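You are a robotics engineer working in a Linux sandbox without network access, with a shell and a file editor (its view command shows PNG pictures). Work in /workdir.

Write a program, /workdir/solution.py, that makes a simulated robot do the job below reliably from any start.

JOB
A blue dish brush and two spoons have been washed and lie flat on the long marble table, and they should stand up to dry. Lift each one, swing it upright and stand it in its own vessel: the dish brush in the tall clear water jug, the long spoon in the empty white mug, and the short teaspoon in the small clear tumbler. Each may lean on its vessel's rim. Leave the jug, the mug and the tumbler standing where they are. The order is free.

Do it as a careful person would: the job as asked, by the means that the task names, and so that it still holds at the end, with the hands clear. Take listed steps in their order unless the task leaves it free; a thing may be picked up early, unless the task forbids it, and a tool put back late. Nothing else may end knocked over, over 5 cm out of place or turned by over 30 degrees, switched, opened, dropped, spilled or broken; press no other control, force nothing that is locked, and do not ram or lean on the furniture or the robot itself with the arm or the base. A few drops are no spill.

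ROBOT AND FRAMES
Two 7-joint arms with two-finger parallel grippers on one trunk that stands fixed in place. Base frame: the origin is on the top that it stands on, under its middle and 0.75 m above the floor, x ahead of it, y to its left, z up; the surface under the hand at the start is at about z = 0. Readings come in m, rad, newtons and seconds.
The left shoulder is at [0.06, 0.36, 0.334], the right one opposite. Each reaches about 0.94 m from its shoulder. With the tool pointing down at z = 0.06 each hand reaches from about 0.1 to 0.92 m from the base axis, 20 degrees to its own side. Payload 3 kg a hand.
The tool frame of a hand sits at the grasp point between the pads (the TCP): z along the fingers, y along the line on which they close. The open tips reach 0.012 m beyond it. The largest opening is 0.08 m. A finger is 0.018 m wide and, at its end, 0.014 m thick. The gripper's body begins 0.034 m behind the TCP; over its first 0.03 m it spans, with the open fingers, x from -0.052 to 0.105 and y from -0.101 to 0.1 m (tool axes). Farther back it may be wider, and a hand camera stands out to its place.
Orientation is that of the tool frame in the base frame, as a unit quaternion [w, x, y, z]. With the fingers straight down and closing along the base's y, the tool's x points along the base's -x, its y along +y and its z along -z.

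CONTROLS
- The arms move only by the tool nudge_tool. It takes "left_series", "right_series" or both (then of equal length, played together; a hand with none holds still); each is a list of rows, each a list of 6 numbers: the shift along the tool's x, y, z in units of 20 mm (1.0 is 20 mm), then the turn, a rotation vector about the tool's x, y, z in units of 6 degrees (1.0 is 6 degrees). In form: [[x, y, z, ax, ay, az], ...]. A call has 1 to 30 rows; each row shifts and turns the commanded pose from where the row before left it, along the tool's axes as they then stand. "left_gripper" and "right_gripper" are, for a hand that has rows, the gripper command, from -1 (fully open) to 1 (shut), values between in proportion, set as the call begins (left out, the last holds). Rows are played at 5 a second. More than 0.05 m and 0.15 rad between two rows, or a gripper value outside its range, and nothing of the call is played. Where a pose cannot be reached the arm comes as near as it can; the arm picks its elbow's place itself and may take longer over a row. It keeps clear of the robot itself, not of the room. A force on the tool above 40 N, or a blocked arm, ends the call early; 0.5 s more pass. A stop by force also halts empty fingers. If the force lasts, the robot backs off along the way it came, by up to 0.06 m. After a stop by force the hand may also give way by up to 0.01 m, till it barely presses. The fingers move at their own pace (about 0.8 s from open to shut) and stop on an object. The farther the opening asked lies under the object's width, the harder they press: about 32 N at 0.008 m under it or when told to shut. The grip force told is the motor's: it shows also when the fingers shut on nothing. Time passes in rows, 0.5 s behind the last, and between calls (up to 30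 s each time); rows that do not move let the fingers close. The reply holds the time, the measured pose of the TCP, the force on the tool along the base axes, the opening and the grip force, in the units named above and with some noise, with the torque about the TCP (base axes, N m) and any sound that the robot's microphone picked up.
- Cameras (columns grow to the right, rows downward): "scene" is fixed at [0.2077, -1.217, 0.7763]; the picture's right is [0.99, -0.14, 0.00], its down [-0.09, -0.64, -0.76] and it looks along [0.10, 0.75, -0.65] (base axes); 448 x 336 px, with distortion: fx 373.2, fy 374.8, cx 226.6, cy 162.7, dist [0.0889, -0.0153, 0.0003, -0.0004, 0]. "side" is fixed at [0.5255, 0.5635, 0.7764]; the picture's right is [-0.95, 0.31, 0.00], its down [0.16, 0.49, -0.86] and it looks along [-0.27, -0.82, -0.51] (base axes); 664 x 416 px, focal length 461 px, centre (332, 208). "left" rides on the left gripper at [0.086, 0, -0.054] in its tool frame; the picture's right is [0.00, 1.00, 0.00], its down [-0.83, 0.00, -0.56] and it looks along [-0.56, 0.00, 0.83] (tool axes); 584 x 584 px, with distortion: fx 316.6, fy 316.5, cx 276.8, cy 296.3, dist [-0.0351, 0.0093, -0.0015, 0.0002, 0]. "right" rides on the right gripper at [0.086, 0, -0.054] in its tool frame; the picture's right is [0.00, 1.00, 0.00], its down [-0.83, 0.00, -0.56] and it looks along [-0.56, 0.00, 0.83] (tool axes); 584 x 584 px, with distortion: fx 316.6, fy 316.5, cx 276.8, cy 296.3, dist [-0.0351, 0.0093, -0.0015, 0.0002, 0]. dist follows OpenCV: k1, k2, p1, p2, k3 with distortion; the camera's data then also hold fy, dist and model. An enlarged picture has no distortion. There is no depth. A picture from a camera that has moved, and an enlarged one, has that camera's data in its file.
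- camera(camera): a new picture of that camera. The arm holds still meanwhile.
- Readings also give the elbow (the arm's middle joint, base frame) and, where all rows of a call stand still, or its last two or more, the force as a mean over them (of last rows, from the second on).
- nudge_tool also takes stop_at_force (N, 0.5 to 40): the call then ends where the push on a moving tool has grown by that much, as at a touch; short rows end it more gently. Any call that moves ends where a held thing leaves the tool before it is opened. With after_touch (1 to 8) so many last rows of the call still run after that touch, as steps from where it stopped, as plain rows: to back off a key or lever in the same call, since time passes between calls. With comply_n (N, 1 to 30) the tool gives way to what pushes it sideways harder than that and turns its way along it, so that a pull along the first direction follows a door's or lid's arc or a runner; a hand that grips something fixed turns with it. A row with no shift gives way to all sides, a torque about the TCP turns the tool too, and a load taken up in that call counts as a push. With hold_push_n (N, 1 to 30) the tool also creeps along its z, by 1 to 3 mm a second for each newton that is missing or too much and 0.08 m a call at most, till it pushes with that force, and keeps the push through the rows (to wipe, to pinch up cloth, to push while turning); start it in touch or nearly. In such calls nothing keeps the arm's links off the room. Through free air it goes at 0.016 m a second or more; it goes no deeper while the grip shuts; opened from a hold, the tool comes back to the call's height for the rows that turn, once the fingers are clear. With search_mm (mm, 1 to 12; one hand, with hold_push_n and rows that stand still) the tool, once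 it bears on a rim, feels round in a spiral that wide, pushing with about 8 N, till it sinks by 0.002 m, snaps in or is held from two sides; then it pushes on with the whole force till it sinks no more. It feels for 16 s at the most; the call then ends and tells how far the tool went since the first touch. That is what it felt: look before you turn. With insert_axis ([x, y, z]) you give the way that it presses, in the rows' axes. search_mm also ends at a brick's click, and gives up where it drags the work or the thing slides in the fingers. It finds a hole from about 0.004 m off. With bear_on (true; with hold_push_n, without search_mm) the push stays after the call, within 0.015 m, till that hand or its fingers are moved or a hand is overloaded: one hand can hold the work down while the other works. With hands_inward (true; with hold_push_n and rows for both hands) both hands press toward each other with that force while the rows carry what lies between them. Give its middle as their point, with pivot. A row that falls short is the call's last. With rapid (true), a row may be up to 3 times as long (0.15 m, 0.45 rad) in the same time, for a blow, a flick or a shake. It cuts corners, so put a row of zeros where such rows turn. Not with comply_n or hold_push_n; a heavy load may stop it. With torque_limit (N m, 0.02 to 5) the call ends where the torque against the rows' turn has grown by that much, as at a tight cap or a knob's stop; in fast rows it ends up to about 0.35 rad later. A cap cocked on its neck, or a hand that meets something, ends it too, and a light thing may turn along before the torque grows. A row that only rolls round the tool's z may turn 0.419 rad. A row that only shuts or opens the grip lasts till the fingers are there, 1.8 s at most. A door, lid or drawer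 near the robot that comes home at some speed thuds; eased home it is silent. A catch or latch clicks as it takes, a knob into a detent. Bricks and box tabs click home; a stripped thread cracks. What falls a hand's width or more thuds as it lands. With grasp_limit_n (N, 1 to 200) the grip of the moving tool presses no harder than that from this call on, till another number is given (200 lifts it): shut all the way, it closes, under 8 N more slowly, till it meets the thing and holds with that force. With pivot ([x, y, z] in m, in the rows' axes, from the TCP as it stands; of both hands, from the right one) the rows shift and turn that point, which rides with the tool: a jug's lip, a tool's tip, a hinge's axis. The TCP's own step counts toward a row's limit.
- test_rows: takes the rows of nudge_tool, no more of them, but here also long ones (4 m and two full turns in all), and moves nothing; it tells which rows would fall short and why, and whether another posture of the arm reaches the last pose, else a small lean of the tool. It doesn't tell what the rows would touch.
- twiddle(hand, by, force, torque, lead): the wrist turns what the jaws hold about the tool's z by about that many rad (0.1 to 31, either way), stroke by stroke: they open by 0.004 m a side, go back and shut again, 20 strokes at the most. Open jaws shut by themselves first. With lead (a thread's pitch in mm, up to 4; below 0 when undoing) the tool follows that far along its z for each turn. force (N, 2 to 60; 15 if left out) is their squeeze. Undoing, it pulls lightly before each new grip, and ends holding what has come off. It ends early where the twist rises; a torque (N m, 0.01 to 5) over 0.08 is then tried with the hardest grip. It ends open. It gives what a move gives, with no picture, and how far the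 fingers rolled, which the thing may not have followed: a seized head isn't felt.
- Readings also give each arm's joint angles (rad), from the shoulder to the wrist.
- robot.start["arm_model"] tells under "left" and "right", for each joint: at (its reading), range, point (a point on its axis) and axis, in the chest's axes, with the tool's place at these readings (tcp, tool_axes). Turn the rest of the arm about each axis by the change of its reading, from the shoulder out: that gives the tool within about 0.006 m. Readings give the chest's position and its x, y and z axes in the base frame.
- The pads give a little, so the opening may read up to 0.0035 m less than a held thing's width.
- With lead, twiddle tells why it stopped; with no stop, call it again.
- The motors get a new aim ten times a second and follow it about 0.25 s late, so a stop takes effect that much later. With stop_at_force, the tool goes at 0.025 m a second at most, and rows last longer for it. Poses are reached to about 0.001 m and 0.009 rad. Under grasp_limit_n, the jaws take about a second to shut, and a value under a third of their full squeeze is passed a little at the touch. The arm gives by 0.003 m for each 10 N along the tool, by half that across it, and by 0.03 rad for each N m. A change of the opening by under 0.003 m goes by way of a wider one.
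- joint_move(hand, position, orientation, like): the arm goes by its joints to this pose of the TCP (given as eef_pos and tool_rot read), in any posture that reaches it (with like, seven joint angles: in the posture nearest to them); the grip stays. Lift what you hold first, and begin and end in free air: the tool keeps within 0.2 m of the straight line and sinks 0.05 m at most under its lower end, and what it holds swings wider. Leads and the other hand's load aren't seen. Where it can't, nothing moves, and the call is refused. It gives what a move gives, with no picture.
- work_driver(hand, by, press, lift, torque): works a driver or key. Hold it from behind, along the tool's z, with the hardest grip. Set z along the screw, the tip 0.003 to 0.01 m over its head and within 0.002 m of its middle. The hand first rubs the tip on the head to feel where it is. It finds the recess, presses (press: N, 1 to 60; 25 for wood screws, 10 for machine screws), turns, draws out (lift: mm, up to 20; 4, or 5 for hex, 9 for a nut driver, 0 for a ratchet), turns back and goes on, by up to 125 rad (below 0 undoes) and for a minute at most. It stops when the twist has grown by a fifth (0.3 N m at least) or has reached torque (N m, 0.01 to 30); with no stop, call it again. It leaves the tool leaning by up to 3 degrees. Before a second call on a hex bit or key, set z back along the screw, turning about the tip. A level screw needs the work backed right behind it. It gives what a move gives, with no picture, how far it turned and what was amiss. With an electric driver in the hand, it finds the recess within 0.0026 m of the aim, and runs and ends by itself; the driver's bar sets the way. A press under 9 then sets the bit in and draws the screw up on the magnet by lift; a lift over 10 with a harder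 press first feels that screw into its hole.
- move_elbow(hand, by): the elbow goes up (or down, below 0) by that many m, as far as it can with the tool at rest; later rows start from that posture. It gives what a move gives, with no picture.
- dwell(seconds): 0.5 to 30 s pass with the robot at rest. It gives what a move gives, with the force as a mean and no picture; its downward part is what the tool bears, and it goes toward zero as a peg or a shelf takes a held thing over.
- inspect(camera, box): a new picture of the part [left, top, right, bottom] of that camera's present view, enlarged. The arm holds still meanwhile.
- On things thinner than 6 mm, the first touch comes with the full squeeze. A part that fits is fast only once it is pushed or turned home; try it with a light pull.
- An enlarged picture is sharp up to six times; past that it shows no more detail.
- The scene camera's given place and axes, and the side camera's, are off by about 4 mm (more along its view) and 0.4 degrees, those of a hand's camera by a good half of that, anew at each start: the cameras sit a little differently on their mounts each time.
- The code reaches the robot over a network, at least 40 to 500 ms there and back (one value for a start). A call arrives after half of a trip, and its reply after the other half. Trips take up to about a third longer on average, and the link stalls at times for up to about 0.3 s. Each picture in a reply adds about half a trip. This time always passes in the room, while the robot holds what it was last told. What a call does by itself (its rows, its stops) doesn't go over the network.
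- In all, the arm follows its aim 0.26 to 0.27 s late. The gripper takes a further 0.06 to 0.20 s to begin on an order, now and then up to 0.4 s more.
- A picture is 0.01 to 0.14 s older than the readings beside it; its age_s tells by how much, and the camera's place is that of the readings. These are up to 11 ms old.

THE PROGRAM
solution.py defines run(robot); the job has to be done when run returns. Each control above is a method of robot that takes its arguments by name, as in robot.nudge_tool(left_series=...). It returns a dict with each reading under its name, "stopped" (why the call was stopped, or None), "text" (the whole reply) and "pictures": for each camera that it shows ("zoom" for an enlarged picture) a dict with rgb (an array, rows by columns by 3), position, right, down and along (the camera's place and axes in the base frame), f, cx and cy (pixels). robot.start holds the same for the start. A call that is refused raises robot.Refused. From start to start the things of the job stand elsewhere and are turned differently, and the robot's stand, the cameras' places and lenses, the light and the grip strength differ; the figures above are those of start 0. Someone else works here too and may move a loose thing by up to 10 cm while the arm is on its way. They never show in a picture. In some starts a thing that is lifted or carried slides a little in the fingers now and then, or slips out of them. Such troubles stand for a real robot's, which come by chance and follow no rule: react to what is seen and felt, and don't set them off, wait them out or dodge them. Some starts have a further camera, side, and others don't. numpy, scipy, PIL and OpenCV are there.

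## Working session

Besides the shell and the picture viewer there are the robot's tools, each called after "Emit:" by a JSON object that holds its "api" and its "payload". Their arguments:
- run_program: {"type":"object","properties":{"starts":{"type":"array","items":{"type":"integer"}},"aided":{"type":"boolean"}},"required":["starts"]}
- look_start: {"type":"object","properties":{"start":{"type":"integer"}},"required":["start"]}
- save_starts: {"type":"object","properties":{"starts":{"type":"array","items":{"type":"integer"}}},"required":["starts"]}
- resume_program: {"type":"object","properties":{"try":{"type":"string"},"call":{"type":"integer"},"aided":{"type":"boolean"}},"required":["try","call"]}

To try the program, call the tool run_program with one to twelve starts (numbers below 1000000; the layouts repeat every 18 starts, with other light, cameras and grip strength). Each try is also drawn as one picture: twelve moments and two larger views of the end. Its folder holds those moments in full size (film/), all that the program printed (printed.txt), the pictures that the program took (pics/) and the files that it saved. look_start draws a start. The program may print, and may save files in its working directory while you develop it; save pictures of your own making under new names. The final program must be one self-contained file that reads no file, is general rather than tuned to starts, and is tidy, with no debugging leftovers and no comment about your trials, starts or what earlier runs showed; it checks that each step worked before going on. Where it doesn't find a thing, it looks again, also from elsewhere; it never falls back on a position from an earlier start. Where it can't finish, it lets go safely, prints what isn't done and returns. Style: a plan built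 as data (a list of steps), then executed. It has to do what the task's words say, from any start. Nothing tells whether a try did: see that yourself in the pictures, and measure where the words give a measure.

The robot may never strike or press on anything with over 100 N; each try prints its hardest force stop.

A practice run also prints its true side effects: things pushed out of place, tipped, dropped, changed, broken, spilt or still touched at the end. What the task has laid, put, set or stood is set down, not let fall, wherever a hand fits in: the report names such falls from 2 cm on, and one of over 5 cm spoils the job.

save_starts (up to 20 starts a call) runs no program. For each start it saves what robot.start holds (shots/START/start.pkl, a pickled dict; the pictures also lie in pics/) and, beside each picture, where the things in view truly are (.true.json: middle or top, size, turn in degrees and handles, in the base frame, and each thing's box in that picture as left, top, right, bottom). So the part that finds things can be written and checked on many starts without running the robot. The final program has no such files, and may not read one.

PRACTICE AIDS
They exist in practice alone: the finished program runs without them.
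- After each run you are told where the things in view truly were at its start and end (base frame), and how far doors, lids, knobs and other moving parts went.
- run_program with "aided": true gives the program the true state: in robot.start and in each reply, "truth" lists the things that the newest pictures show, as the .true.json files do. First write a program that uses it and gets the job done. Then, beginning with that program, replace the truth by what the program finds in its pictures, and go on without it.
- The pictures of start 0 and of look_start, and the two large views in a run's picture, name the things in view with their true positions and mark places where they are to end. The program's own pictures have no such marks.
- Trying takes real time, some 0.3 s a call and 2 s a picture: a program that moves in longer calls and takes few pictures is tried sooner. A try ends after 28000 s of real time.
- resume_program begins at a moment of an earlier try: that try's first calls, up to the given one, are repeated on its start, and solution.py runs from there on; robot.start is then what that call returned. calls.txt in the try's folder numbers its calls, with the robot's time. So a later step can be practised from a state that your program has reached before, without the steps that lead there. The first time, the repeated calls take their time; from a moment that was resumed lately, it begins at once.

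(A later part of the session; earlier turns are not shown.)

```bash
cd /workdir; cat src/plan.py src/room.py src/sight.py src/dev.py src/eyes_truth.py src/main.py
```

```text
# ---------------------------------------------------------------- grasps and placings
# A pose is a rotation matrix and a position; a hold is the tool's pose in a utensil's frame.
# back: from the handle's end; tilt: of the fingers toward the bowl; side: 1 with the camera toward the bowl;
# skew: the turn that the closing fingers take out.
Grasp = namedtuple('Grasp', 'cost back tilt side skew')
# How a utensil sits between the pads: the pivot, in the tool's frame, lies this far back from the handle's end;
# pitch is its angle to the fingers, roll its turn about itself.
Seat = namedtuple('Seat', 'back pitch roll pivot')
Way = namedtuple('Way', 'cost first last poses index')
HOVER, OVER_RIM, SKIM = 0.05, 0.03, 0.005
WIDE_OPEN = 0.08


def compose(first, second):
    return first[0] @ second[0], first[1] + first[0] @ second[1]


def inverse(pose):
    return pose[0].T, -pose[0].T @ pose[1]


def shifted(pose, by):
    return pose[0], pose[1] + by


def apart(first, second):
    return np.linalg.norm(first[1] - second[1]) + 0.04 * np.linalg.norm(first[0] - second[0])


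def lying(spot):
    return turned(UP, spot.yaw), spot.centre


def grasp_hold(name, grasp):
    """The pads well down round the handle, as far as the table lets them."""
    sin, cos = np.sin(grasp.tilt), np.cos(grasp.tilt)
    rot = np.array([[grasp.side * cos, 0, sin], [0, -grasp.side, 0], [grasp.side * sin, 0, -cos]])
    point = section(name, grasp.back)[0]
    above = max(0.012 * cos + 0.009 * abs(sin) - point[2], -0.006)
    return compose((turned(UP, grasp.skew), point), (rot, above * UP))


def settled(grasp):
    return grasp._replace(skew=0.0)


def seat_of(name, grasp):
    rot, pos = inverse(grasp_hold(name, settled(grasp)))
    return Seat(grasp.back, grasp.side * (np.pi / 2 - grasp.tilt), np.pi * (grasp.side < 0), pos + rot @ section(name, grasp.back)[0])


def hanging(name, grasp):
    return seat_of(name, grasp)._replace(pitch=0.05)


def seat_hold(name, seat):
    sin, cos = np.sin(seat.pitch), np.cos(seat.pitch)
    rot = np.array([[sin, 0, cos], [0, -1, 0], [cos, 0, -sin]]) @ turned([1, 0, 0], seat.roll)
    return inverse((rot, seat.pivot - rot @ section(name, seat.back)[0]))


def balanced(name, back):
    return 0.35 < back / length_of(name) < 0.65


def load_of(name, seat):
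    """Balls in the tool's frame that fill a held utensil."""
    points, wide, thick = sections(name, 10)
    rot, pos = seat_hold(name, seat)
    return np.c_[(points - pos) @ rot, np.max([wide, thick], 0, initial=0.008)]


def lift_height(name):
    return 0.7 * length_of(name) + 0.02


def lifting_grasps(name):
    """Slanting fingers near the handle's end, which leave the hand outside the vessel."""
    return sorted(Grasp(0.6 * rank + abs(45 - tilt) / 6 + abs(skew) / 10, back, np.radians(tilt), 1, np.radians(skew))
                  for rank, back in enumerate(UTENSILS[name].grips) for tilt in (45, 50, 39) for skew in (0, -12, 12))


def over_utensil(name, grasp):
    """Whether the gripper's body stays clear of the utensil that it grips."""
    (rot, pos), body, (points, wide, thick) = grasp_hold(name, grasp), BALLS[BALLS[:, 0] == 7], sections(name, 16)
    return (cross_distance(body[:, 1:4] @ rot.T + pos, points) - body[:, 4:] - np.maximum(wide, thick)).min() > 0.005


@cache
def shifting_grasps(name):
    """Grasps anywhere on a utensil's handle, the plain ones cheapest."""
    grasps = [Grasp(abs(tilt) / 40 + abs(skew) / 12 + 4 * abs(share - 0.43), share * length_of(name), side * np.radians(tilt), side, np.radians(skew))
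              for share, tilt, side, skew in product((0.06, 0.13, 0.2, 0.3, 0.4, 0.48, 0.56), (0, 10, 20, 33, 45, 50, -10, -20), (1, -1), (0, -12, 12, -24, 24))]
    return [grasp for grasp in grasps if over_utensil(name, grasp)]


def pressings(space, name, spot, rng):
    """Tool poses that set one tip of the open fingers on a lying utensil, with room round the hand."""
    rot = Rotation.random(150000, rng).as_matrix()
    rot = rot[rot[:, 2, 2] < -0.45]
    corners = np.array([(x, side * y, 0.012) for x in (-0.009, 0.009) for side in (-1, 1) for y in (0.04, 0.054)]) @ np.swapaxes(rot, 1, 2)
    lowest = corners[np.arange(len(rot)), corners[..., 2].argmin(1)]
    points, wide, thick = section(name, rng.choice([0.04, 0.08, 0.15, 0.25, 0.78, 0.84, 0.9, 0.94], len(rot)) * length_of(name))
    hollow = (wide > 2 * thick) & (points[:, 0] > 0)
    pos = spot.centre + (points + np.outer(thick * ~hollow, UP)) @ lying(spot)[0].T - lowest
    gap = np.minimum(space.hand_gap(rot, pos, CLOSE), 0.015)
    best = np.argsort(-gap + rng.uniform(0, 0.002, len(gap)))[:100]
    return [(rot[i], pos[i]) for i in best if gap[i] > 0]


def drag_path(pose, move):
    """In from above the far end, down on the utensil, along the table and up again."""
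    return [shifted(pose, by) for by in (move + HOVER * UP, 0.3 * move + 0.02 * UP, 0.006 * UP, 0, move / 2, move, move + HOVER * UP)]


def stack(paths):
    return (np.array([[pose[k] for pose in path] for path in paths]) for k in (0, 1))


def room_along(space, paths, margin):
    """For each path of tool poses, the least gap round the hand."""
    rot, pos = stack(paths)
    return space.hand_gap(rot.reshape(-1, 3, 3), pos.reshape(-1, 3), margin).reshape(len(paths), -1).min(1)


def clear_ways(space, paths, margin, costs, start=None, most=20):
    """The cheapest ways for the arm to take the tool along one of these paths, best first."""
    if not paths:
        return []
    (rot, pos), room = stack(paths), room_along(space, paths, margin)
    costs = costs + 100 * np.maximum(0.012 - room, 0)
    index = np.array([i for i in np.argsort(costs) if room[i] > 0][:300], int)
    if start is None:
        track, index = postures(space.arm, rot[index, 0], pos[index, 0], ROLLS).reshape(-1, 1, 7), np.repeat(index, 4 * len(ROLLS))
    else:
        track = np.tile(start, (len(index), 1, 1))
    for k in range(1, pos.shape[1] + 1):
        keep = slack(track[:, -1]) > (0.16 if k == 1 and start is None else 0.1)
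        track, index = track[keep], index[keep]
        if k < pos.shape[1]:
            track = np.concatenate([track, follow(space.arm, track[:, -1], rot[index, k], pos[index, k])[:, None]], 1)
    strides = np.linalg.norm(np.diff(pos, axis=1), axis=-1) + 0.1 * np.linalg.norm(np.diff(rot, axis=1), axis=(-1, -2)) + 0.01
    strain = (np.abs(np.diff(track, axis=1)).max(-1) / strides[index]).max(1, initial=0)
    cost = costs[index] + 0.15 * strain + 3 * np.maximum(0.45 - slack(track).min(1), 0)
    cost += 0.4 * np.linalg.norm(track[:, 0] - (space.q if start is None else start), axis=1)
    for q in space.shunned:
        cost += 3 * np.exp(-np.linalg.norm(track[:, 0] - q, axis=1) / 0.25) + 2 * np.exp(-np.linalg.norm(track[:, 0] - q, axis=1) / 1.5)
    order, ways = np.array([i for i in np.argsort(cost) if strain[i] < 14], int), {}
    for _ in range(40):
        part, order = order[:80], order[80:]
        gap = np.full(len(part), np.inf)
        for k in range(pos.shape[1])[::-1]:
            gap[gap > 0] = np.minimum(gap[gap > 0], space.gap(track[part[gap > 0], k], margin))
        cost[part] += 50 * np.maximum(np.minimum(room[index[part]], 0.02) - gap, 0)
        for i in sorted(part[gap > 0], key=lambda i: cost[i]):
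            ways.setdefault(index[i], Way(cost[i], track[i, 0], track[i, -1], paths[index[i]], index[i]))
        order = order[~np.isin(index[order], list(ways))]
        if len(ways) >= most or not len(order):
            break
    return sorted(ways.values(), key=lambda way: way.cost)


def descents(space, name, spot, grasps, height):
    """The grasps for which the hand has room, each with a path from this height: straight down if it can be, else slanting."""
    poses = [compose(lying(spot), grasp_hold(name, grasp)) for grasp in grasps]
    roomy = sorted(np.flatnonzero(room_along(space, [[pose] for pose in poses], CLOSE) > 0), key=lambda i: grasps[i].cost)
    found = []
    for i in roomy[:200]:
        point, _, thick = section(name, grasps[i].back)
        drop, facing = (max(point[2] + thick, 0.018) + 0.002) * UP, np.arctan2(poses[i][0][1, 1], poses[i][0][0, 1])
        hovers = [HOVER * (UP + slant) for slant in (0 * UP, *heading(facing + np.arange(8) * np.pi / 4))]
        paths = [[shifted(poses[i], by) for by in (hover + (height - HOVER) * UP, hover + (height - HOVER) / 2 * UP, hover,
                                                   (hover + drop) / 2, drop, 0)] for hover in hovers]
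        room = np.minimum(room_along(space, paths, CLOSE), 0.012)
        found.append((grasps[i], paths[np.argmax(room + 0.002 * (np.arange(len(room)) == 0) * (room > 0))]))
    return found


def plumb_path(name, grasp, spot, height):
    """Straight down from this height to a grasp on a utensil that lies at this spot."""
    pose = compose(lying(spot), grasp_hold(name, settled(grasp)))
    return [shifted(pose, share * height * UP) for share in (1, 0.6, 0.3, 0)]


def skim_path(start, hold, spot):
    """From a grasp, low over the table to where the utensil lies at this spot, and up from there."""
    end = compose(lying(spot), hold)
    line = [shifted(compose(pose, hold), SKIM * UP) for pose in blend(compose(start, inverse(hold)), lying(spot), 8)]
    return [start, *line, end, shifted(end, 0.6 * HOVER * UP), shifted(end, 1.2 * HOVER * UP)]


def leanings(name, vessel, toward):
    """A utensil's poses on the middle of the vessel's floor, from upright to leaning that way close to the rim."""
    points, wide, thick = sections(name, 60)
    rot, tip = turned([0, 1, 0], np.pi / 2), vessel.floor * UP
    poses = [(rot, tip - rot @ [points[-1, 0], 0, (points[:, 2] + thick).max() / 2])]
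    skin = np.concatenate([points + np.c_[0 * wide, a * wide, b * thick] for a, b in ((1, 0), (-1, 0), (0, 1), (0, -1))])
    for angle in np.radians(np.arange(1, 22)):
        swing = turned(heading(toward + np.pi / 2), angle)
        pose = compose((swing, tip - swing @ tip), poses[0])
        places = skin @ pose[0].T + pose[1]
        if np.linalg.norm(places[places[:, 2] < vessel.top, :2], axis=1).max() > vessel.inner - 0.006:
            break
        poses.append(pose)
    return poses


def stances(name, vessel, centre, bounds):
    """Ways of standing a utensil so that its handle keeps off the walls: its poses going in and when left, with their costs."""
    for toward, cost in ((0, 0), (180, 0), (60, 1), (-60, 1), (120, 1), (-120, 1)):
        poses = leanings(name, vessel, np.radians(toward))
        for yaw in np.radians(np.arange(0, 360, 12)):
            upright, slanting, leaning = (compose((turned(UP, yaw), 0 * UP), poses[k]) for k in (0, len(poses) // 2, -1))
            end = centre + leaning[1] + leaning[0] @ section(name, 0)[0]
            if np.minimum(end - bounds[0], bounds[1] - end)[:2].min() > 0.05:
                yield from (((upright, leaning), cost), ((upright, slanting), cost + 0.7), ((slanting, slanting), cost + 1.4))


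def placing_path(hold, vessel, stance, centre):
    """From where the camera sees the rim to over it, down to the floor, over to the rim, and back off the handle."""
    going, leaning = (shifted(compose(pose, hold), centre) for pose in stance)
    rise, back = (vessel.top - vessel.floor + OVER_RIM) * UP, 0.06 * -leaning[0][:, 2] + 0.02 * UP
    nod = max(np.arctan2(-going[0][2, 0], -going[0][2, 2]) - np.radians(12), 0)
    peek = going[0] @ turned([0, 1, 0], nod), going[1] + rise
    return [peek, *(shifted(going, share * rise) for share in (1, 0.4, 0)), *(shifted(leaning, share * back) for share in (0, 0.5, 1))]


# ---------------------------------------------------------------- the table
class Table:
    """The table stands in a corner: one wall along its far side, the other beyond its left end."""
    HALF = np.array([0.38, 0.7])

    def __init__(self, centre):
        self.centre = np.array([centre[0], centre[1], 0.0])
        self.facing = 1.0 if centre[0] > 0 else -1.0
        corners = self.place(np.array([[-1.2, -1.2], self.HALF + [0.028, 0.15]]))
        self.bounds = corners.min(0), corners.max(0) + 0.95 * UP

    def place(self, local):
        """From the table's own axes, x toward the wall and y toward the corner, to the base frame."""
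        return self.centre + self.facing * np.pad(np.asarray(local, float), [(0, 0)] * (np.ndim(local) - 1) + [(0, 1)])

    def local(self, points):
        return self.facing * (np.asarray(points) - self.centre)[..., :2]

    def inset(self, points):
        return (self.HALF - np.abs(self.local(points))).min(-1)

    def cells(self, size):
        x, y = (np.arange(size / 2 - half, half, size) for half in self.HALF)
        return self.place(np.stack(np.meshgrid(x, y), -1).reshape(-1, 2))


# ---------------------------------------------------------------- pictures of the table
def pedestal(y):
    """Clouds of points whose outlines cover an arm's fixed foot."""
    plate = np.array([(x, side * half, z) for x, half in ((-0.154, 0.06), (-0.09, 0.095), (0.045, 0.095), (0.072, 0.05))
                      for side in (-1, 1) for z in (0, 0.02)])
    hump = np.array([(-0.15, side * 0.05, z) for side in (-1, 1) for z in (0.0, 0.07)])
    column = ring(0.062, 12)
    return [cloud + [0.06, y, 0] for cloud in (plate, np.vstack([hump, column, column + 0.14 * UP]), np.vstack([column, column + 0.26 * UP]))]


FIXTURES = pedestal(-0.36) + pedestal(0.36) + [np.vstack([ring(0.046, 14), ring(0.046, 14) + 0.04 * UP]),
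                                               np.vstack([ring(0.022, 8), ring(0.022, 8) + 0.09 * UP]),
                                               np.array([(x, y, z) for x in (-0.128, 0.08) for y in (-0.034, 0.034) for z in (0.07, 0.105)])]
BASES = np.array([(x, y, z, r) for y in (-0.36, 0.36) for x, z, r in ((0.06, 0.05, 0.07), (0.06, 0.14, 0.062), (-0.02, 0.05, 0.07))]
                 + [(*p, r) for a, b, r in MAST for p in np.linspace(a, b, int(np.linalg.norm(np.subtract(a, b)) / r / 1.2) + 1)])


class Sight(View):
    """A picture, in shades that do not depend on the light, with the parts that the robot hides."""

    def __init__(self, picture, camera, state):
        super().__init__(picture)
        self.shown = 1 - self.robot_outline(camera, state).astype(np.float32)
        smooth = np.log(cv2.GaussianBlur(self.rgb.astype(np.float32), (0, 0), 0.7) + 6)
        self.light = smooth.mean(-1)
        tint = cv2.GaussianBlur(smooth[..., :2] - smooth[..., 1:], (0, 0), 1.0)
        usable = tint[(self.light > np.median(self.light)) & (self.rgb.max(-1) < 250)]
        self.tint = tint - np.median(usable[usable.sum(1) < np.percentile(usable.sum(1), 45)], 0)

    def robot_outline(self, camera, state):
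        mask = np.zeros(self.rgb.shape[:2], np.uint8)
        clouds = list(FIXTURES)
        balls = [np.c_[np.linspace(*MAST[0][:2], 60), np.full(60, 0.021)]]
        for arm in OTHER:
            q, width = state[arm + '_joint angles'], state[arm + '_grip_width']
            parts = BALLS[BALLS[:, 0] < 6] if arm == camera else np.vstack([BALLS, finger_balls(width)])
            balls.append(np.c_[ball_places(arm, q, parts)[0], parts[:, 4] + 0.006])
            if arm == camera:
                mask[int(0.905 * len(mask)):] = 1
                rot, pos = self.axes @ CAMERA_AXES.T, self.eye - self.axes @ CAMERA_AXES.T @ CAMERA_PLACE
                for levels in (((0.013, 0, 0.016), (-0.013, 0, 0.018)), ((-0.012, 0.006, 0.018), (-0.036, 0.012, 0.032))):
                    clouds += [pos + np.array([(x, side * (width / 2 + y), z) for z, *ys in levels for y in ys for x in (-0.011, 0.011)]) @ rot.T
                               for side in (-1, 1)]
        balls, (rows, columns) = np.vstack(balls), mask.shape
        rays = unit(self.rays(grid_of((1.5, 1.5), (columns, rows), 4)[..., :2]))
        far = np.linalg.norm(balls[:, :3] - self.eye, axis=1)
        off = np.arccos(np.clip(rays @ unit(balls[:, :3] - self.eye).T, -1, 1)) - np.arcsin(np.minimum(balls[:, 3] / far, 1))
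        mask[cv2.resize(off.min(1).reshape(len(range(2, rows + 1, 4)), -1), (columns, rows)) < 0] = 1
        for cloud in clouds:
            ahead = cloud[(cloud - self.eye) @ self.axes[:, 2] > 0.01]
            if len(ahead) > 2:
                cv2.fillConvexPoly(mask, cv2.convexHull(self.project(ahead).round().astype(np.int32)), 1)
        return mask

    def sample(self, layer, points):
        """The values of a layer of this picture where these points appear; zero outside."""
        pixels = self.project(points).astype(np.float32)
        flat = np.pad(pixels.reshape(-1, 2), ((0, -(pixels.size // 2) % 1024), (0, 0))).reshape(-1, 1024, 2)
        values = cv2.remap(layer, flat, None, cv2.INTER_LINEAR)
        return values.reshape(-1, *layer.shape[2:])[:pixels.size // 2].reshape(pixels.shape[:-1] + layer.shape[2:])


def grid_of(low, high, step, height=0.0):
    x, y = np.meshgrid(np.arange(low[0], high[0], step), np.arange(low[1], high[1], step))
    return np.stack([x, y, np.full_like(x, height)], -1)


def find_table(sights):
    """Lays the table's outline where the pictures show most marble inside it and least round it."""
    step = 0.01
    cells = grid_of((-0.9, -1.5), (0.9, 1.5), step)
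    votes, weights = 0, 0.3
    for sight in sights:
        marble = np.clip((0.28 - np.linalg.norm(sight.tint, axis=-1)) / 0.08, -1, 1)
        weight = sight.sample(sight.shown, cells) * (sight.eye[2] / np.linalg.norm(cells - sight.eye, axis=-1)) ** 2
        votes, weights = votes + weight * sight.sample(marble, cells), weights + weight
    evidence = (votes / weights).astype(np.float32)
    size = np.round(2 * Table.HALF / step).astype(int)
    inside, around = (cv2.boxFilter(evidence, -1, tuple(size + rim), normalize=False, borderType=cv2.BORDER_CONSTANT) for rim in (1, 17))
    score = 2 * inside - around
    score[(np.abs(cells[..., :2]) > Table.HALF - [0.05, 0.4]).any(-1)] = -np.inf
    return Table(cells.reshape(-1, 3)[score.argmax()])


def find_boxes(sights, table):
    """Solids for the boxes: where every picture shows the orange of their lids at a lid's height."""
    step, top = 0.005, 0.09
    cells = grid_of(table.centre[:2] - Table.HALF, table.centre[:2] + Table.HALF, step, top)
    votes, weights = 0, 0.2
    for sight in sights:
        orange = ((sight.tint[..., 0] > 0.12) & (sight.tint[..., 1] > 0.3)).astype(np.float32)
        weight = sight.sample(sight.shown, cells) * ((sight.eye[2] - top) / np.linalg.norm(cells - sight.eye, axis=-1)) ** 3
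        votes, weights = votes + weight * sight.sample(orange, cells), weights + weight
    lids = cv2.morphologyEx((votes > 0.62 * weights).astype(np.uint8), cv2.MORPH_OPEN, np.ones((4, 4)))
    solids = []
    for outline in cv2.findContours(lids, cv2.RETR_EXTERNAL, cv2.CHAIN_APPROX_SIMPLE)[0]:
        centre, size, angle = cv2.minAreaRect(outline)
        if min(size) * step > 0.05:
            solids.append(block(cells[0, 0, :2] + step * np.array(centre), top + 0.004, 0, step * (np.array(size) + 1) / 2, np.radians(angle)))
    return solids


import time, json, pickle
np.set_printoptions(precision=3, suppress=True, linewidth=200)
LOG = {'t0': time.time(), 'n': 0, 'truth': {}}
def note(*a):
    a = [tuple(round(float(v), 3) for v in x) if type(x).__name__ == 'Grasp' else round(float(x), 4) if isinstance(x, float) else x for x in a]
    print('[%d %ds]' % (LOG['n'], time.time() - LOG['t0']), *a, flush=True, file=None if LOG.get('loud') else open('notes.txt', 'a'))
def remember(reply):
    seen = set()
    for t in reply.get('truth', []):
        k = t['name'] if t['name'] in UTENSILS or t['name'] in VESSELS else (t['name'], round(t['centre'][0], 1))
        LOG['truth'][k] = t
class spy:
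    def __init__(s, robot):
        s.r, s.start, s.Refused, s.f = robot, robot.start, robot.Refused, open('log.jsonl', 'w'); remember(s.start)
    def __getattr__(s, k):
        def call(**kw):
            try: r = getattr(s.r, k)(**kw)
            except s.Refused as e:
                note('REFUSED', k, e); s.f.write(json.dumps({'n': LOG['n'], 'call': k, 'kw': kw, 'refused': str(e)}) + '\n'); raise
            LOG['n'] += 1; remember(r)
            s.f.write(json.dumps({'n': LOG['n'], 'call': k, 'kw': kw, 'reply': {a: b for a, b in r.items() if a not in ('pictures',) and (a != 'text' or k == 'test_rows')}}, default=str) + '\n'); s.f.flush()
            if k == 'test_rows' and 'fall short' in r['text']: note('TEST', r['text'][:200])
            if r.get('stopped') and 'as much as was asked' not in r['stopped']: note('STOP', k, r['stopped'][:200])
            return r
        return call
class Eyes:
    def __init__(s, robot): s.robot = robot; s.all = []
    def sight(s, picture, camera, state):
        import inspect
        s.all.append(dict(n=LOG['n'], camera=camera, why=[f.function for f in inspect.stack()[1:5]], task=LOG.get('task'), picture={k: v for k, v in picture.items() if k != 'rgb'}, state={k: v for k, v in state.items() if k not in ('pictures', 'truth', 'text', 'arm_model')}, truth=dict(LOG['truth'])))
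        cv2.imwrite('s%03d.png' % (len(s.all) - 1), np.asarray(picture['rgb'])[..., ::-1]); pickle.dump(s.all, open('sights.pkl', 'wb')); return Sight(picture, camera, state)
    def boxes(s, sights, table):
        note('boxes', [np.r_[table.local(b[:3]), b[4:]] for b in find_boxes(sights, table)].__len__())
        return [block(table.place([0.12, -0.02]), 0.095, 0, (0.116, 0.066), np.radians(-93)), block(table.place([0.295, 0.05]), 0.095, 0, (0.116, 0.066), np.radians(-88))]
    def find(s, name, sights=None, table=None):
        t = LOG['truth'][name]; a = np.radians(t['yaw'])
        return Spot(np.array(t['centre']) * [1, 1, 0] - heading(a) * {'water jug': 0.025, 'mug': 0.017}.get(name, 0), a)
    def refind(s, name, sight, old): return s.find(name)
    def seat(s, name, sight, pose, old):
        t = LOG['truth'][name]; R, p = pose; c = R.T @ (t['centre'] - p); h = R.T @ (t['handles'][0] - p)
        cz, hu, hz = {'spoon': (0.009, -0.026, 0.008), 'teaspoon': (0.007, -0.019, 0.007), 'dish brush': (0.02, -0.065, 0.013)}[name]
        def miss(x):
            H = inverse(seat_hold(name, Seat(x[0], x[1], 0, old.pivot + [x[2], 0, 0])))
            return np.r_[H[1] + H[0] @ [0, 0, cz] - c, H[1] + H[0] @ [hu, 0, hz] - h, 0.3 * x[2]]
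        from scipy.optimize import least_squares
        x = least_squares(miss, [old.back, old.pitch, 0]).x
        note('seat', name, 'back %.3f pitch %.1f x %.4f' % (x[0], np.degrees(x[1]), x[2]), 'y %.4f' % c[1], 'tilt', t['tilt'])
        return Seat(x[0], x[1], 0.0, old.pivot + [x[2], 0, 0])
PLAN = [(name, vessel, (Job.make_room, Job.lift, Job.bring, Job.lower, Job.release))
        for name, vessel in (('teaspoon', 'tumbler'), ('spoon', 'mug'), ('dish brush', 'water jug'))]


def attempt(step, *arguments):
    try:
        step(*arguments)
        return True
    except Setback as setback:
        note('SETBACK', setback)
        return False


def run(robot):
    job = Job(spy(robot))
    job.survey()
    pending = [(*task, 9) for task in PLAN]
    while pending:
        name, vessel, steps, tries = pending.pop(0)
        LOG['task'] = name
        if all(note('--', step.__name__, name) or attempt(step, job, name, vessel) for step in steps[2 * bool(job.held):]):
            continue
        any(attempt(job.recover, name, tries % 2 == 1 and tries > 1) for _ in range(3))
        if tries > 1:
            pending.insert(0 if job.held else len(pending), (name, vessel, steps, tries - 1))
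        else:
            print('NOT DONE', name)
```

```bash
cd /workdir; cat src/job.py
```

```text
# ---------------------------------------------------------------- the job
FOLDED = np.array([0, -0.7, 0, 2.25, 0, 1.55, 0])
EMPTY = 0.0006
Pick = namedtuple('Pick', 'cost arm grasp way')
Goal = namedtuple('Goal', 'cost spot skims')
Shift = namedtuple('Shift', 'cost pick way spot skims')


class Scene:
    """What is known of the things, and the ways that it leaves the arms."""

    def __init__(self, rig):
        self.rig, self.table, self.clutter = rig, None, []
        self.spots, self.stood, self.failed = {}, {}, {arm: [] for arm in OTHER}
        self.arms, self.parks, self.arm = [], {}, None

    def solids(self, without=None):
        found = [solid for name, spot in self.spots.items() if name != without for solid in solids_of(name, spot)]
        return found + self.clutter + list(self.stood.values())

    def space(self, arm, without=None, width=None, load=None):
        other = self.rig.q(OTHER[arm]) if arm == self.arm else self.parks[OTHER[arm]]
        return Space(arm, self.rig.q(arm), other, self.table, self.solids(without), width or self.rig.width(arm), load, self.failed[arm])

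    def choose_parks(self):
        """Ranks the arms by their nearness to the work, and finds each a posture out of the way."""
        work = self.table.place([0, -0.25])
        self.arms = sorted(OTHER, key=lambda arm: np.linalg.norm(SHOULDER * MIRROR[arm] - work))
        for self.arm in self.arms:
            q = FOLDED + np.outer(np.linspace(-2.6, 2.6, 27), np.eye(7)[0])
            places = ball_places(self.arm, q, BALLS[BALLS[:, 0] >= 2])[..., :2]
            away = np.min([np.linalg.norm(places - point[:2], axis=-1) for point in (work, 0 * UP)], (0, 2)) - 0.02 * np.abs(q[:, 0]) + 1
            self.parks[self.arm] = q[np.argmax(np.where(self.space(self.arm).gap(q, TRAVEL) > 0, away, 0))]

    def picks(self, arm, name, grasps, height, most):
        """Ways for an arm to come down on a utensil with one of these grasps, best first."""
        space = self.space(arm, name, UTENSILS[name].opening)
        options = descents(space, name, self.spots[name], grasps, height)
        costs = np.array([grasp.cost + 10 * np.linalg.norm((path[0][1] - path[-1][1])[:2]) for grasp, path in options])
        ways = clear_ways(space, [path for _, path in options], CLOSE, costs, most=most)
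        return [Pick(way.cost, arm, options[way.index][0], way) for way in ways]

    def lifting_pick(self, arms, name):
        picks = (pick for arm in arms for pick in self.picks(arm, name, lifting_grasps(name), lift_height(name), 18))
        return next((pick for pick in picks if pick.cost < 10), None)

    def placing(self, arm, name, vessel, seat, onward=False):
        """The best way for an arm to stand a utensil in its vessel, with its stance, or None. Onward: from where the hand is."""
        centre, hold, space = self.spots[vessel].centre, seat_hold(name, seat), self.space(arm, name, UTENSILS[name].opening)
        options = [(placing_path(hold, VESSELS[vessel], stance, centre), stance, cost)
                   for stance, cost in stances(name, VESSELS[vessel], centre, self.table.bounds)]
        if onward:
            aim = self.rig.aim[arm]
            options = [([aim, *path[1:]], stance, cost + 30 * apart(aim, path[0])) for path, stance, cost in options if apart(aim, path[0]) < 0.04]
        ways = clear_ways(space, [option[0] for option in options], CLOSE / (1 + onward), np.array([option[2] for option in options]),
                          space.q if onward else None)
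        return (ways[0], options[ways[0].index][1]) if ways else None

    def able_arms(self, name, vessel):
        return [arm for arm in self.arms if self.placing(arm, name, vessel, hanging(name, lifting_grasps(name)[0]))]

    def clearance(self, name, moves, turns):
        """For moves of a lying utensil: its gap to all else along the way, and the room for a hand over it at the end."""
        here, share, along = self.spots[name], np.linspace(0, 1, 13)[:, None, None], sections(name, 7)[0][:, :1]
        points = (here.centre + share * moves)[:, :, None] + along * heading(here.yaw + share[..., 0] * turns)[:, :, None]
        clear = np.min([block_distance(points, solid) for solid in self.solids(name)] + [self.table.inset(points) + 0.01]
                       + [rod_distance(points, *MAST[3][:2]) - MAST[3][2]], (0, 3))
        return clear, np.min([rod_distance(points[-1] + 0.09 * UP, a, b) - radius for a, b, radius in FEET + MAST[2:]], (0, 2))

    def free_spots(self, arms, name):
        """Clear spots round a utensil; those where one of these arms could lift it are the cheapest."""
        here = self.spots[name]
        moves = np.vstack([0 * UP] + [ring(far, 12 if far < 0.15 else 20) for far in (0.04, 0.08, 0.12, 0.17, 0.23, 0.31)])
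        moves, turns = np.repeat(moves, 15, 0), np.tile(np.radians(np.arange(-175, 176, 25)), len(moves))
        clear, room = self.clearance(name, moves, turns)
        usable = np.flatnonzero((clear[-1] > 0.03) & (room > -0.01))
        costs = 8 * np.linalg.norm(moves, axis=1) + 0.7 * np.abs(turns) + 40 * np.clip(0.06 - np.minimum(clear[-1], room + 0.02), 0, 0.1)
        skims = clear.min(0) >= np.minimum(clear[0] - 0.002, 0.028)
        goals = [Goal(costs[i] + 3 * (not skims[i]), here._replace(centre=here.centre + moves[i], yaw=here.yaw + turns[i]), skims[i]) for i in usable]
        paths = [plumb_path(name, lifting_grasps(name)[0], goal.spot, lift_height(name)) for goal in goals]
        costs = np.array([goal.cost for goal in goals])
        totals = costs + 20
        for arm in arms:
            for way in clear_ways(self.space(arm, name, UTENSILS[name].opening), paths, 0.012, costs + 2 * self.arms.index(arm), most=80):
                totals[way.index] = min(totals[way.index], way.cost)
        return [goals[i]._replace(cost=totals[i]) for i in np.argsort(totals)[:150]]

    def layings(self, arm, name, grasp, goals, height):
        """Ways for an arm that holds a utensil in this grasp to lay it at one of these goals."""
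        paths = [plumb_path(name, grasp, goal.spot, height) for goal in goals]
        return clear_ways(self.space(arm, name, UTENSILS[name].opening), paths, CLOSE, np.array([goal.cost for goal in goals]), most=1)

    def shifting(self, arms, name):
        """A pick anywhere on a utensil, and a way to take it to a better spot: skimming the table if it can be."""
        picks = [pick._replace(cost=pick.cost + 2 * rank) for rank, arm in enumerate(self.arms)
                 for pick in self.picks(arm, name, shifting_grasps(name), HOVER, 120)]
        kinds = {}
        for pick in sorted(picks, key=lambda pick: pick.cost):
            kinds.setdefault((pick.arm, *np.round(pick.way.first / 1.2), round(pick.grasp.tilt * 2), round(pick.grasp.back / 0.04)), pick)
        goals = [goal for goal in self.free_spots(arms, name) if apart(lying(goal.spot), lying(self.spots[name])) > 0.008]
        near, options = [goal for goal in goals if goal.skims], []
        for pick in list(kinds.values())[:25] if goals else []:
            if any(shift.cost < pick.cost + goals[0].cost + 1 for shift in options):
                break
            paths = [skim_path(pick.way.poses[-1], grasp_hold(name, settled(pick.grasp)), goal.spot) for goal in near]
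            ways = clear_ways(self.space(pick.arm, name, UTENSILS[name].opening), paths, CLOSE, np.array([goal.cost for goal in near]), pick.way.last, 1)
            options += [Shift(pick.cost + way.cost, pick, way, near[way.index].spot, True) for way in ways]
            if balanced(name, pick.grasp.back):
                ways = self.layings(pick.arm, name, pick.grasp, goals, 1.5 * HOVER)
                options += [Shift(pick.cost + way.cost + 4, pick, way, goals[way.index].spot, False) for way in ways]
        return min(options, key=lambda shift: shift.cost, default=None)

    def dragging(self, name):
        """An arm and a way for it to draw a utensil into the open with one fingertip, or None."""
        moves = ring(0.08, 16)
        clear, room = self.clearance(name, moves, np.zeros(len(moves)))
        costs = 40 * (np.clip(0.08 - clear[-1], 0, 1) + np.clip(0.08 - room, 0, 1) + 5 * (np.minimum(clear[0], 0.02) - clear.min(0)).clip(0))
        best, options = np.argsort(costs)[:5], []
        for arm in self.arms:
            space = self.space(arm, name, WIDE_OPEN)
            poses = pressings(space, name, self.spots[name], self.rig.rng)
            paths = [drag_path(pose, move) for pose in poses for move in moves[best]]
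            options += [(way, arm) for way in clear_ways(space, paths, CLOSE, np.tile(costs[best], len(poses)))]
        return min(options, key=lambda option: option[0].cost, default=None)

    def seen_from(self, q, cells):
        """How well the working hand's camera sees each cell of the table in each posture."""
        axes, origins = link_frames(self.arm, q)
        eye = origins[:, 7] + axes[:, 7] @ CAMERA_PLACE
        ray = cells - eye[:, None]
        local, far = ray @ (axes[:, 7] @ CAMERA_AXES), np.linalg.norm(ray, axis=-1)
        across, down = local[..., 0] / np.maximum(local[..., 2], 1e-3), local[..., 1] / np.maximum(local[..., 2], 1e-3)
        inside = (np.abs(across) < 0.78) & (down > -0.8) & (down < np.where(np.abs(across) < 0.25, 0.55, 0.2))
        arms = [np.c_[ball_places(OTHER[self.arm], self.rig.q(OTHER[self.arm]), BALLS)[0], BALLS[:, 4]], BASES]
        own = BALLS[BALLS[:, 0] <= 4]
        for k, places in enumerate(ball_places(self.arm, q, own)):
            balls = np.vstack(arms + [np.c_[places, own[:, 4]]])
            offset = balls[:, :3] - eye[k]
            along = np.clip(unit(ray[k]) @ offset.T, 0, far[k][:, None])
            inside[k] &= (dot(offset, offset) - 2 * along * (unit(ray[k]) @ offset.T) + along ** 2 > balls[:, 3] ** 2).all(1)
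        return inside * np.clip((0.8 - far) / 0.3, 0, 1) * np.clip(4 * (-ray[..., 2] / far - 0.6), 0, 1)

    def lookout(self, space, cells, need):
        """The posture from which the hand camera sees most of the cells that need a look, and how well it sees each."""
        rng, count = self.rig.rng, 500
        target = cells[rng.choice(len(cells), count, p=need / need.sum())]
        eye = target + np.c_[rng.normal(0, 0.09, (count, 2)), rng.uniform(0.34, 0.5, count)]
        rot, pos = camera_pose(eye, target + np.c_[rng.normal(0, 0.06, (count, 2)), np.zeros(count)], heading(rng.uniform(0, 2 * np.pi, count)))
        q = postures(self.arm, rot, pos, ROLLS).reshape(count, -1, 7)
        effort = np.where(slack(q) > 0.2, np.linalg.norm(q - space.q, axis=-1), np.inf)
        q, effort = q[np.arange(count), effort.argmin(1)], effort.min(1)
        keep = np.argsort(effort)[:min(250, np.isfinite(effort).sum())]
        keep = keep[space.gap(q[keep], TRAVEL) > 0]
        if not len(keep):
            raise Setback('there is no place to look from')
        seen = self.seen_from(q[keep], cells)
        best = np.argmax(seen @ need / (1 + 0.12 * effort[keep]))
        return q[keep[best]], seen[best]


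class Job:
    """The steps of the job. Each checks what it did, and raises a Setback if that is not as planned."""

    def __init__(self, robot):
        self.rig, self.eyes = Rig(robot), Eyes(robot)
        self.scene = Scene(self.rig)
        self.held = self.seat = self.pick = self.stance = None
        self.retreat, self.doubted, self.put_off = [], set(), set()

    # ------------------------------------------------------------ moving
    @property
    def arm(self):
        return self.scene.arm

    def space(self):
        return self.scene.space(self.arm, self.held, load=load_of(self.held, self.seat) if self.held else None)

    def use(self, arm):
        """Makes this the working arm, with the other one folded away."""
        self.scene.arm = OTHER[arm]
        if np.abs(self.rig.q(self.arm) - self.scene.parks[self.arm]).max() > 0.2:
            self.travel(self.scene.parks[self.arm])
        self.scene.arm = arm

    def travel(self, q):
        self.rig.travel(self.space(), q, self.check)

    def move(self, poses, step=0.02, **options):
        self.check(self.rig.slide(self.arm, poses, step, **options))

    def check(self, stopped=None):
        """What was held has to be in the hand still, and a move has to have come to its end."""
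        if self.held and (self.rig.width(self.arm) < EMPTY or 'left the tool' in (self.rig.state['stopped'] or '')):
            name, self.held = self.held, None
            self.doubted.add(name)
            self.scene.spots[name] = self.scene.spots[name]._replace(centre=self.rig.pose(self.arm)[1] * [1, 1, 0])
            raise Setback(f'the {name} slipped out of the fingers')
        if stopped:
            raise Setback(f'the {self.arm} hand did not get through: {stopped}')

    def feel_down(self, pose, early, late):
        """Lowers the tool to this pose and on till it touches; tells how far above the pose that was, or None."""
        before = np.inf
        for high, step in ((early, 0.005), (-late, 0.0015)):
            while self.rig.slide(self.arm, [shifted(pose, high * UP)], step, stop_at_force=3):
                self.check()
                height = self.rig.pose(self.arm)[1][2] - pose[1][2]
                if abs(height) < 0.0015 or height > before - 0.0015:
                    return height
                before = height
        return None

    def back_off(self):
        """Takes the hand back along its way in, from where it now is; straight up if there is none."""
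        poses, self.retreat = self.retreat, []
        height = self.rig.aim[self.arm][1][2]
        poses = [shifted(self.rig.aim[self.arm], HOVER * UP)] if poses is None else [pose for pose in poses if pose[1][2] > height]
        if poses:
            self.move(poses, 0.015)

    def let_go(self, opening):
        self.held = None
        self.rig.grip(self.arm, opening)
        self.back_off()

    # ------------------------------------------------------------ looking
    def look(self):
        return self.eyes.sight(self.rig.picture(self.arm), self.arm, self.rig.state)

    def go_and_look(self, cells, need):
        """Takes the hand camera to where it sees most of the cells that need a look, and lessens their need."""
        q, seen = self.scene.lookout(self.space(), cells, need)
        self.travel(q)
        need *= 1 - 0.7 * seen
        return self.look()

    def survey(self):
        """Finds the table, the things of the job and what else stands in the way."""
        scene = self.scene
        sights = [self.eyes.sight(picture, camera, self.rig.state) for camera, picture in self.rig.state['pictures'].items()]
        scene.table = find_table(sights)
        scene.clutter = [block(scene.table.place([0.18, 0]), 0.24, 0, Table.HALF - [0.18, 0])]
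        scene.choose_parks()
        self.use(scene.arms[0])
        cells = scene.table.cells(0.05)
        need = np.interp(scene.table.local(cells)[:, 1], [0.1, 0.35], [1, 0.1])
        for count in range(6):
            sights.append(self.go_and_look(cells, need))
        scene.table = find_table(sights)
        scene.clutter = self.eyes.boxes(sights, scene.table) + [block(scene.table.place([0.16, 0.5]), 0.27, 0, (0.22, 0.22))]
        for name in [*UTENSILS, *VESSELS]:
            scene.spots[name] = self.eyes.find(name, sights, scene.table)

    def search(self, name):
        """Looks for a thing anew, first round where it last was."""
        cells = self.scene.table.cells(0.04)
        last = self.scene.spots[name].centre
        need = 0.01 + np.exp(-np.linalg.norm(cells - last, axis=1) ** 2 / 0.03)
        sights = [self.go_and_look(cells, need) for _ in range(2)]
        self.scene.spots[name] = self.eyes.find(name, sights, self.scene.table)
        self.doubted.discard(name)

    def recheck(self, name, sight, tolerance):
        """A thing has to be where it was; tells the small move from where it was thought to be."""
        old, new = self.scene.spots[name], self.eyes.refind(name, sight, self.scene.spots[name])
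        self.scene.spots[name] = new or old
        if new is None or np.linalg.norm(new.centre - old.centre) > tolerance or (name in UTENSILS and np.cos(new.yaw - old.yaw) < 0.985):
            self.doubted.add(name)
            raise Setback(f'the {name} is not where it was')
        return compose(lying(new), inverse(lying(old))) if name in UTENSILS else new.centre - old.centre

    def measure_seat(self, sight):
        seat = self.eyes.seat(self.held, sight, self.rig.pose(self.arm), self.seat)
        if seat is None:
            raise Setback(f'the {self.held} is not seen in the hand')
        self.seat = seat

    # ------------------------------------------------------------ handling
    def approach(self, arm, way, opening, onward=()):
        """Takes the opened hand to the start of a way that it can follow. Till a grip succeeds, the posture counts as a poor one."""
        self.use(arm)
        self.rig.grip(arm, opening)
        self.scene.failed[arm].append(way.first)
        self.travel(way.first)
        if not self.rig.reaches(arm, [*way.poses, *onward]):
            raise Setback(f'the {arm} hand cannot follow its way')

    def take(self, name, pick, onward=()):
        """Goes down to a lying utensil and grips it."""
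        poses = pick.way.poses
        self.approach(pick.arm, pick.way, UTENSILS[name].opening, onward)
        if apart(poses[0], poses[2]) > 0.02:
            self.recheck(name, self.look(), 0.02)
            self.retreat = poses[:1]
            self.move(poses[1:3])
        change = self.recheck(name, self.look(), 0.015)
        poses = [compose(change, pose) for pose in poses]
        self.retreat = poses[-2::-1]
        self.move(poses[2:5], 0.005, stop_at_force=4)
        rot, pos = poses[-1]
        on_table = pos[2] - 0.012 * abs(rot[2, 2]) - 0.009 * abs(rot[2, 0]) < 0.001
        touch = self.feel_down(poses[-1], 0.004, 0.003 * on_table)
        self.doubted.add(name)
        if touch is not None and touch > 0.0025:
            raise Setback(f'the fingers came down on something beside the {name}')
        self.recheck(name, self.look(), 0.008)
        self.rig.grip(self.arm, 0)
        note('width', self.rig.width(self.arm), touch)
        if self.rig.width(self.arm) < EMPTY:
            raise Setback(f'the fingers shut beside the {name}')
        self.scene.failed[self.arm].pop()
        self.doubted.discard(name)
        self.held, self.seat = name, seat_of(name, pick.grasp)

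    def lay(self, way, spot, slope=0.0):
        """Lays the held utensil at a spot; where it slopes, its low end first."""
        name, rest = self.held, way.poses[-1]
        self.travel(way.first)
        reach = length_of(name) - self.seat.back
        arc = [reach * (np.sin(angle) * UP + (1 - np.cos(angle)) * heading(spot.yaw)) for angle in np.linspace(slope, 0, 5)]
        self.rig.slide(self.arm, [shifted(rest, by + 0.002 * UP) for by in [arc[0] + 0.03 * UP, *arc]], 0.005, stop_at_force=8)
        self.scene.spots[name], self.retreat = spot, way.poses[-2::-1]
        self.let_go(UTENSILS[name].opening)

    def drag(self, name):
        """Sets a fingertip on a utensil that cannot be gripped where it lies, and draws it out."""
        found = self.scene.dragging(name)
        if not found:
            raise Setback(f'there is no room to get at the {name}')
        way, arm = found
        note('drag', arm, name, way.cost, way.poses[3][1], way.poses[3][0][2], way.poses[-2][1] - way.poses[3][1])
        self.approach(arm, way, WIDE_OPEN)
        change = self.recheck(name, self.look(), 0.015)
        _, near, above, press, _, end, clear = (compose(change, pose) for pose in way.poses)
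        self.retreat = [near, clear]
        self.move([near, above], 0.01)
        touch = self.feel_down(press, 0.004, 0.015)
        note('touch', touch)
        self.doubted.add(name)
        if touch is None:
            raise Setback(f'the fingertip did not come down on the {name}')
        self.retreat = None
        self.move([shifted(pose, (touch - 0.001) * UP) for pose in (press, end)], 0.005, stop_at_force=15)
        self.retreat = [clear]
        self.back_off()

    def shift(self, name, shift):
        """Grips a utensil and lays it at a better spot."""
        note('shift', shift.pick.arm, name, shift.pick.grasp, 'skim' if shift.skims else 'HIGH', shift.spot, shift.cost)
        path = shift.way.poses
        self.take(name, shift.pick, path[1:-3:2] if shift.skims else [])
        if shift.skims:
            self.retreat = None
            self.move([shifted(self.rig.aim[self.arm], SKIM * UP), *path[1:-3]], 0.012)
            self.rig.slide(self.arm, path[-3:-2], 0.002, stop_at_force=3)
            self.scene.spots[name], self.retreat = shift.spot, path[-2:]
            self.let_go(UTENSILS[name].opening)
        else:
            self.back_off()
            self.lay(shift.way, shift.spot)
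        self.recheck(name, self.look(), 0.03)

    def make_room(self, name, vessel):
        """Finds a way to grip a utensil near its handle's end, moving it first to where there is one."""
        for _ in range(6):
            for thing in sorted(self.doubted):
                self.search(thing)
            arms = self.scene.able_arms(name, vessel)
            if not arms:
                raise Setback(f'neither hand can get over the {vessel}')
            self.pick = self.scene.lifting_pick(arms, name)
            if self.pick:
                return
            shift = self.scene.shifting(arms, name)
            if shift and shift.cost > 20 and name not in self.put_off:
                self.put_off.add(name)
                raise Setback(f'the {name} is better left till there is more room')
            if shift and shift.pick.cost < 12:
                self.shift(name, shift)
            else:
                self.drag(name)
        raise Setback(f'there is no room to lift the {name}')

    def lift(self, name, vessel):
        """Raises the handle's end in a light pinch, so that the utensil swings in line with the fingers, and grips it hard there."""
        note('lift', self.pick.arm, name, self.pick.grasp, self.pick.cost)
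        self.take(name, self.pick)
        grasp, (*start, _, top) = self.pick.grasp, self.retreat
        rise = 0.9 * (length_of(name) - grasp.back) * np.cos(grasp.tilt)
        self.seat = hanging(name, grasp)
        self.move([*start, shifted(top, (rise - lift_height(name)) * UP)], 0.01, grasp_limit_n=UTENSILS[name].pinch)
        self.rig.grip(self.arm, 0)
        self.check()
        self.back_off()
        self.measure_seat(self.look())

    def path(self, vessel):
        return placing_path(seat_hold(self.held, self.seat), VESSELS[vessel], self.stance, self.scene.spots[vessel].centre)

    def bring(self, name, vessel):
        """Carries the held utensil to above its vessel, and makes sure of both."""
        for _ in range(4):
            if vessel in self.doubted:
                self.search(vessel)
            found = self.scene.placing(self.arm, name, vessel, self.seat)
            if not found:
                raise Setback(f'there is no room for the hand over the {vessel}')
            note('place', found[0].cost)
            self.scene.failed[self.arm].append(found[0].first)
            self.travel(found[0].first)
            sight = self.look()
            self.measure_seat(sight)
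            self.recheck(vessel, sight, 0.15)
            found = self.scene.placing(self.arm, name, vessel, self.seat, onward=True)
            if found and self.rig.reaches(self.arm, found[0].poses[1:]):
                self.stance = found[1]
                return
        raise Setback(f'the {name} cannot be brought in line with the {vessel}')

    def lower(self, name, vessel):
        """Swings the held utensil upright and lets it down onto the vessel's floor."""
        _, over, inside, floor, *_ = self.path(vessel)
        self.move([over])
        self.retreat = [over]
        if self.feel_down(inside, 0, 0) is not None:
            raise Setback(f'the {name} met something at the rim of the {vessel}')
        self.recheck(vessel, self.look(), 0.01)
        touch = self.feel_down(floor, 0.01, 0.015)
        note('floor', touch)
        self.check()
        if touch is None:
            raise Setback(f'the {name} did not meet the floor of the {vessel}')
        self.seat = self.seat._replace(back=self.seat.back - touch - 0.001)

    def release(self, name, vessel):
        """Leans the utensil toward the rim and leaves it there."""
        *_, floor, leaning, half, clear = self.path(vessel)
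        self.move([floor])
        self.rig.slide(self.arm, [leaning], 0.005, stop_at_force=3)
        self.retreat = [half, clear]
        del self.scene.spots[name]
        self.scene.stood[name] = stood_solid(name, VESSELS[vessel], self.scene.spots[vessel].centre)
        self.let_go(UTENSILS[name].opening)
        self.look()

    def put_down(self):
        """Lays the held utensil on a free part of the table."""
        name, (back, pitch, *_) = self.held, self.seat
        side = 1 if pitch > -np.pi / 4 else -1
        grasp = Grasp(0, back, min(np.pi / 2 - side * pitch, np.pi / 4), side, 0.0)
        goals = self.scene.free_spots([self.arm], name)
        ways = self.scene.layings(self.arm, name, grasp, goals, 1.5 * HOVER if balanced(name, back) else lift_height(name))
        if not ways:
            raise Setback(f'there is no room to put the {name} down')
        self.lay(ways[0], goals[ways[0].index].spot, np.pi / 2 - grasp.tilt - side * pitch)
        self.doubted.add(name)

    def recover(self, name, keep):
        """Gets the hand clear after a setback; what it holds is kept, or else put down."""
        if self.held and self.rig.pose(self.arm)[1][2] > HOVER and (self.retreat is not None):
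            self.rig.grip(self.arm, 0)
            self.back_off()
            if not keep or balanced(name, self.seat.back):
                self.put_down()
        else:
            if self.held:
                self.doubted.add(name)
            self.let_go(max(self.rig.width(self.arm), UTENSILS[name].opening))
```

```bash
cd /workdir; cat build.sh ds.py tl.py nt.sh ed.py; ./build.sh kin cam body rig things plan room sight dev eyes_truth job main; wc -l solution.py; ls data/* | head -20; ls runs
```

```text
#!/bin/bash
cd /workdir/src; for f in "$@"; do cat $f.py; done > ../solution.py
from tl import *
def load(d):
    S=pickle.load(open(f'/workdir/data/{d}/sights.pkl','rb'))
    for i,s in enumerate(S):
        s['picture']['rgb']=cv2.imread(f'/workdir/data/{d}/s{i:03d}.png')[...,::-1].copy(); s['id']=f'{d}:{i}'
    return S
def label(im,t):
    im=np.ascontiguousarray(im); cv2.putText(im,t,(4,22),0,0.7,(0,255,255),2); return im
def bright(im): return np.clip((im/np.percentile(im,99))**0.75*255,0,255).astype(np.uint8)
import pickle,json,glob,numpy as np
def truth(s):
    T={}
    for f in sorted(glob.glob(f'/workdir/shots/{s}/pics/*.true.json')):
        for t in json.load(open(f))['things']:
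            k=t['name']
            if k in T and np.linalg.norm(np.array(T[k]['centre'])-t['centre'])>0.01: k=k+'2'
            T.setdefault(k,t)
    return T
def start(s): return pickle.load(open(f'/workdir/shots/{s}/start.pkl','rb'))
import cv2,os
np.set_printoptions(precision=3,suppress=True,linewidth=200)
def loadpic(f):
    f=f.replace('.png',''); d=json.load(open(f+'.json')); d['rgb']=cv2.imread(f+'.png')[...,::-1].copy(); return d
def src(*names):
    g={'cv2':cv2}
    exec('\n'.join(open(f'/workdir/src/{n}.py').read() for n in names),g); return g
def grid(ims,cols,w=None):
    w=w or ims[0].shape[1]
    ims=[cv2.resize(i,(w,i.shape[0]*w//i.shape[1]),interpolation=cv2.INTER_AREA if i.shape[1]>w else cv2.INTER_CUBIC) for i in ims]
    ims=[cv2.cvtColor(i,cv2.COLOR_GRAY2RGB) if i.ndim==2 else i for i in ims]
    h=max(i.shape[0] for i in ims); ims=[np.pad(i,((0,h-i.shape[0]),(0,0),(0,0))) for i in ims]
    while len(ims)%cols: ims.append(ims[0]*0)
    return np.vstack([np.hstack(ims[i:i+cols]) for i in range(0,len(ims),cols)])
def show(im,f='/tmp/a.png'): cv2.imwrite(f,np.ascontiguousarray(im[...,::-1]))
#!/bin/bash
for d in "$@"; do echo "== $d"; grep -v '^\[[0-9]* [0-9]*s\] --' runs/$d/notes.txt | sed -E 's/Spot\(centre=array\(//; s/, +0\. +\]\), yaw=np.float64\(([-0-9]*\.[0-9]{2})[0-9]*\)\)/] \1/; s/ [0-9]+s\]/]/; s/\] place ([0-9.]*) .*/] place \1/; s/dish brush/brush/' | cut -c1-130; done
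def sub(f,a,b,n=1):
    s=open('/workdir/src/'+f).read(); assert s.count(a)>=1,(f,a); open('/workdir/src/'+f,'w').write(s.replace(a,b) if n==0 else s.replace(a,b,n))
def cut(f,a,b,new):
    """replace from the start of a up to the start of b"""
    s=open('/workdir/src/'+f).read(); i=s.index(a); j=s.index(b,i+1) if b else len(s); open('/workdir/src/'+f,'w').write(s[:i]+new+s[j:])
1417 solution.py
data/023_18:
s000.png
s001.png
s002.png
s003.png
s004.png
s005.png
s006.png
s007.png
s008.png
s009.png
s010.png
s011.png
s012.png
s013.png
s014.png
s015.png
s016.png
s017.png
s018.png
002_start1
003_start1
004_start1
005_start1
006_start1
007_start1
008_start1
009_start12
010_start0
011_start16
012_start0
013_start16
014_start34
014_start52
015_start34
016_start34
016_start36
017_start18
017_start19
017_start21
017_start27
018_start19
019_start19
020_start34
021_start34
022_start21
023_start18
023_start21
023_start22
023_start23
```

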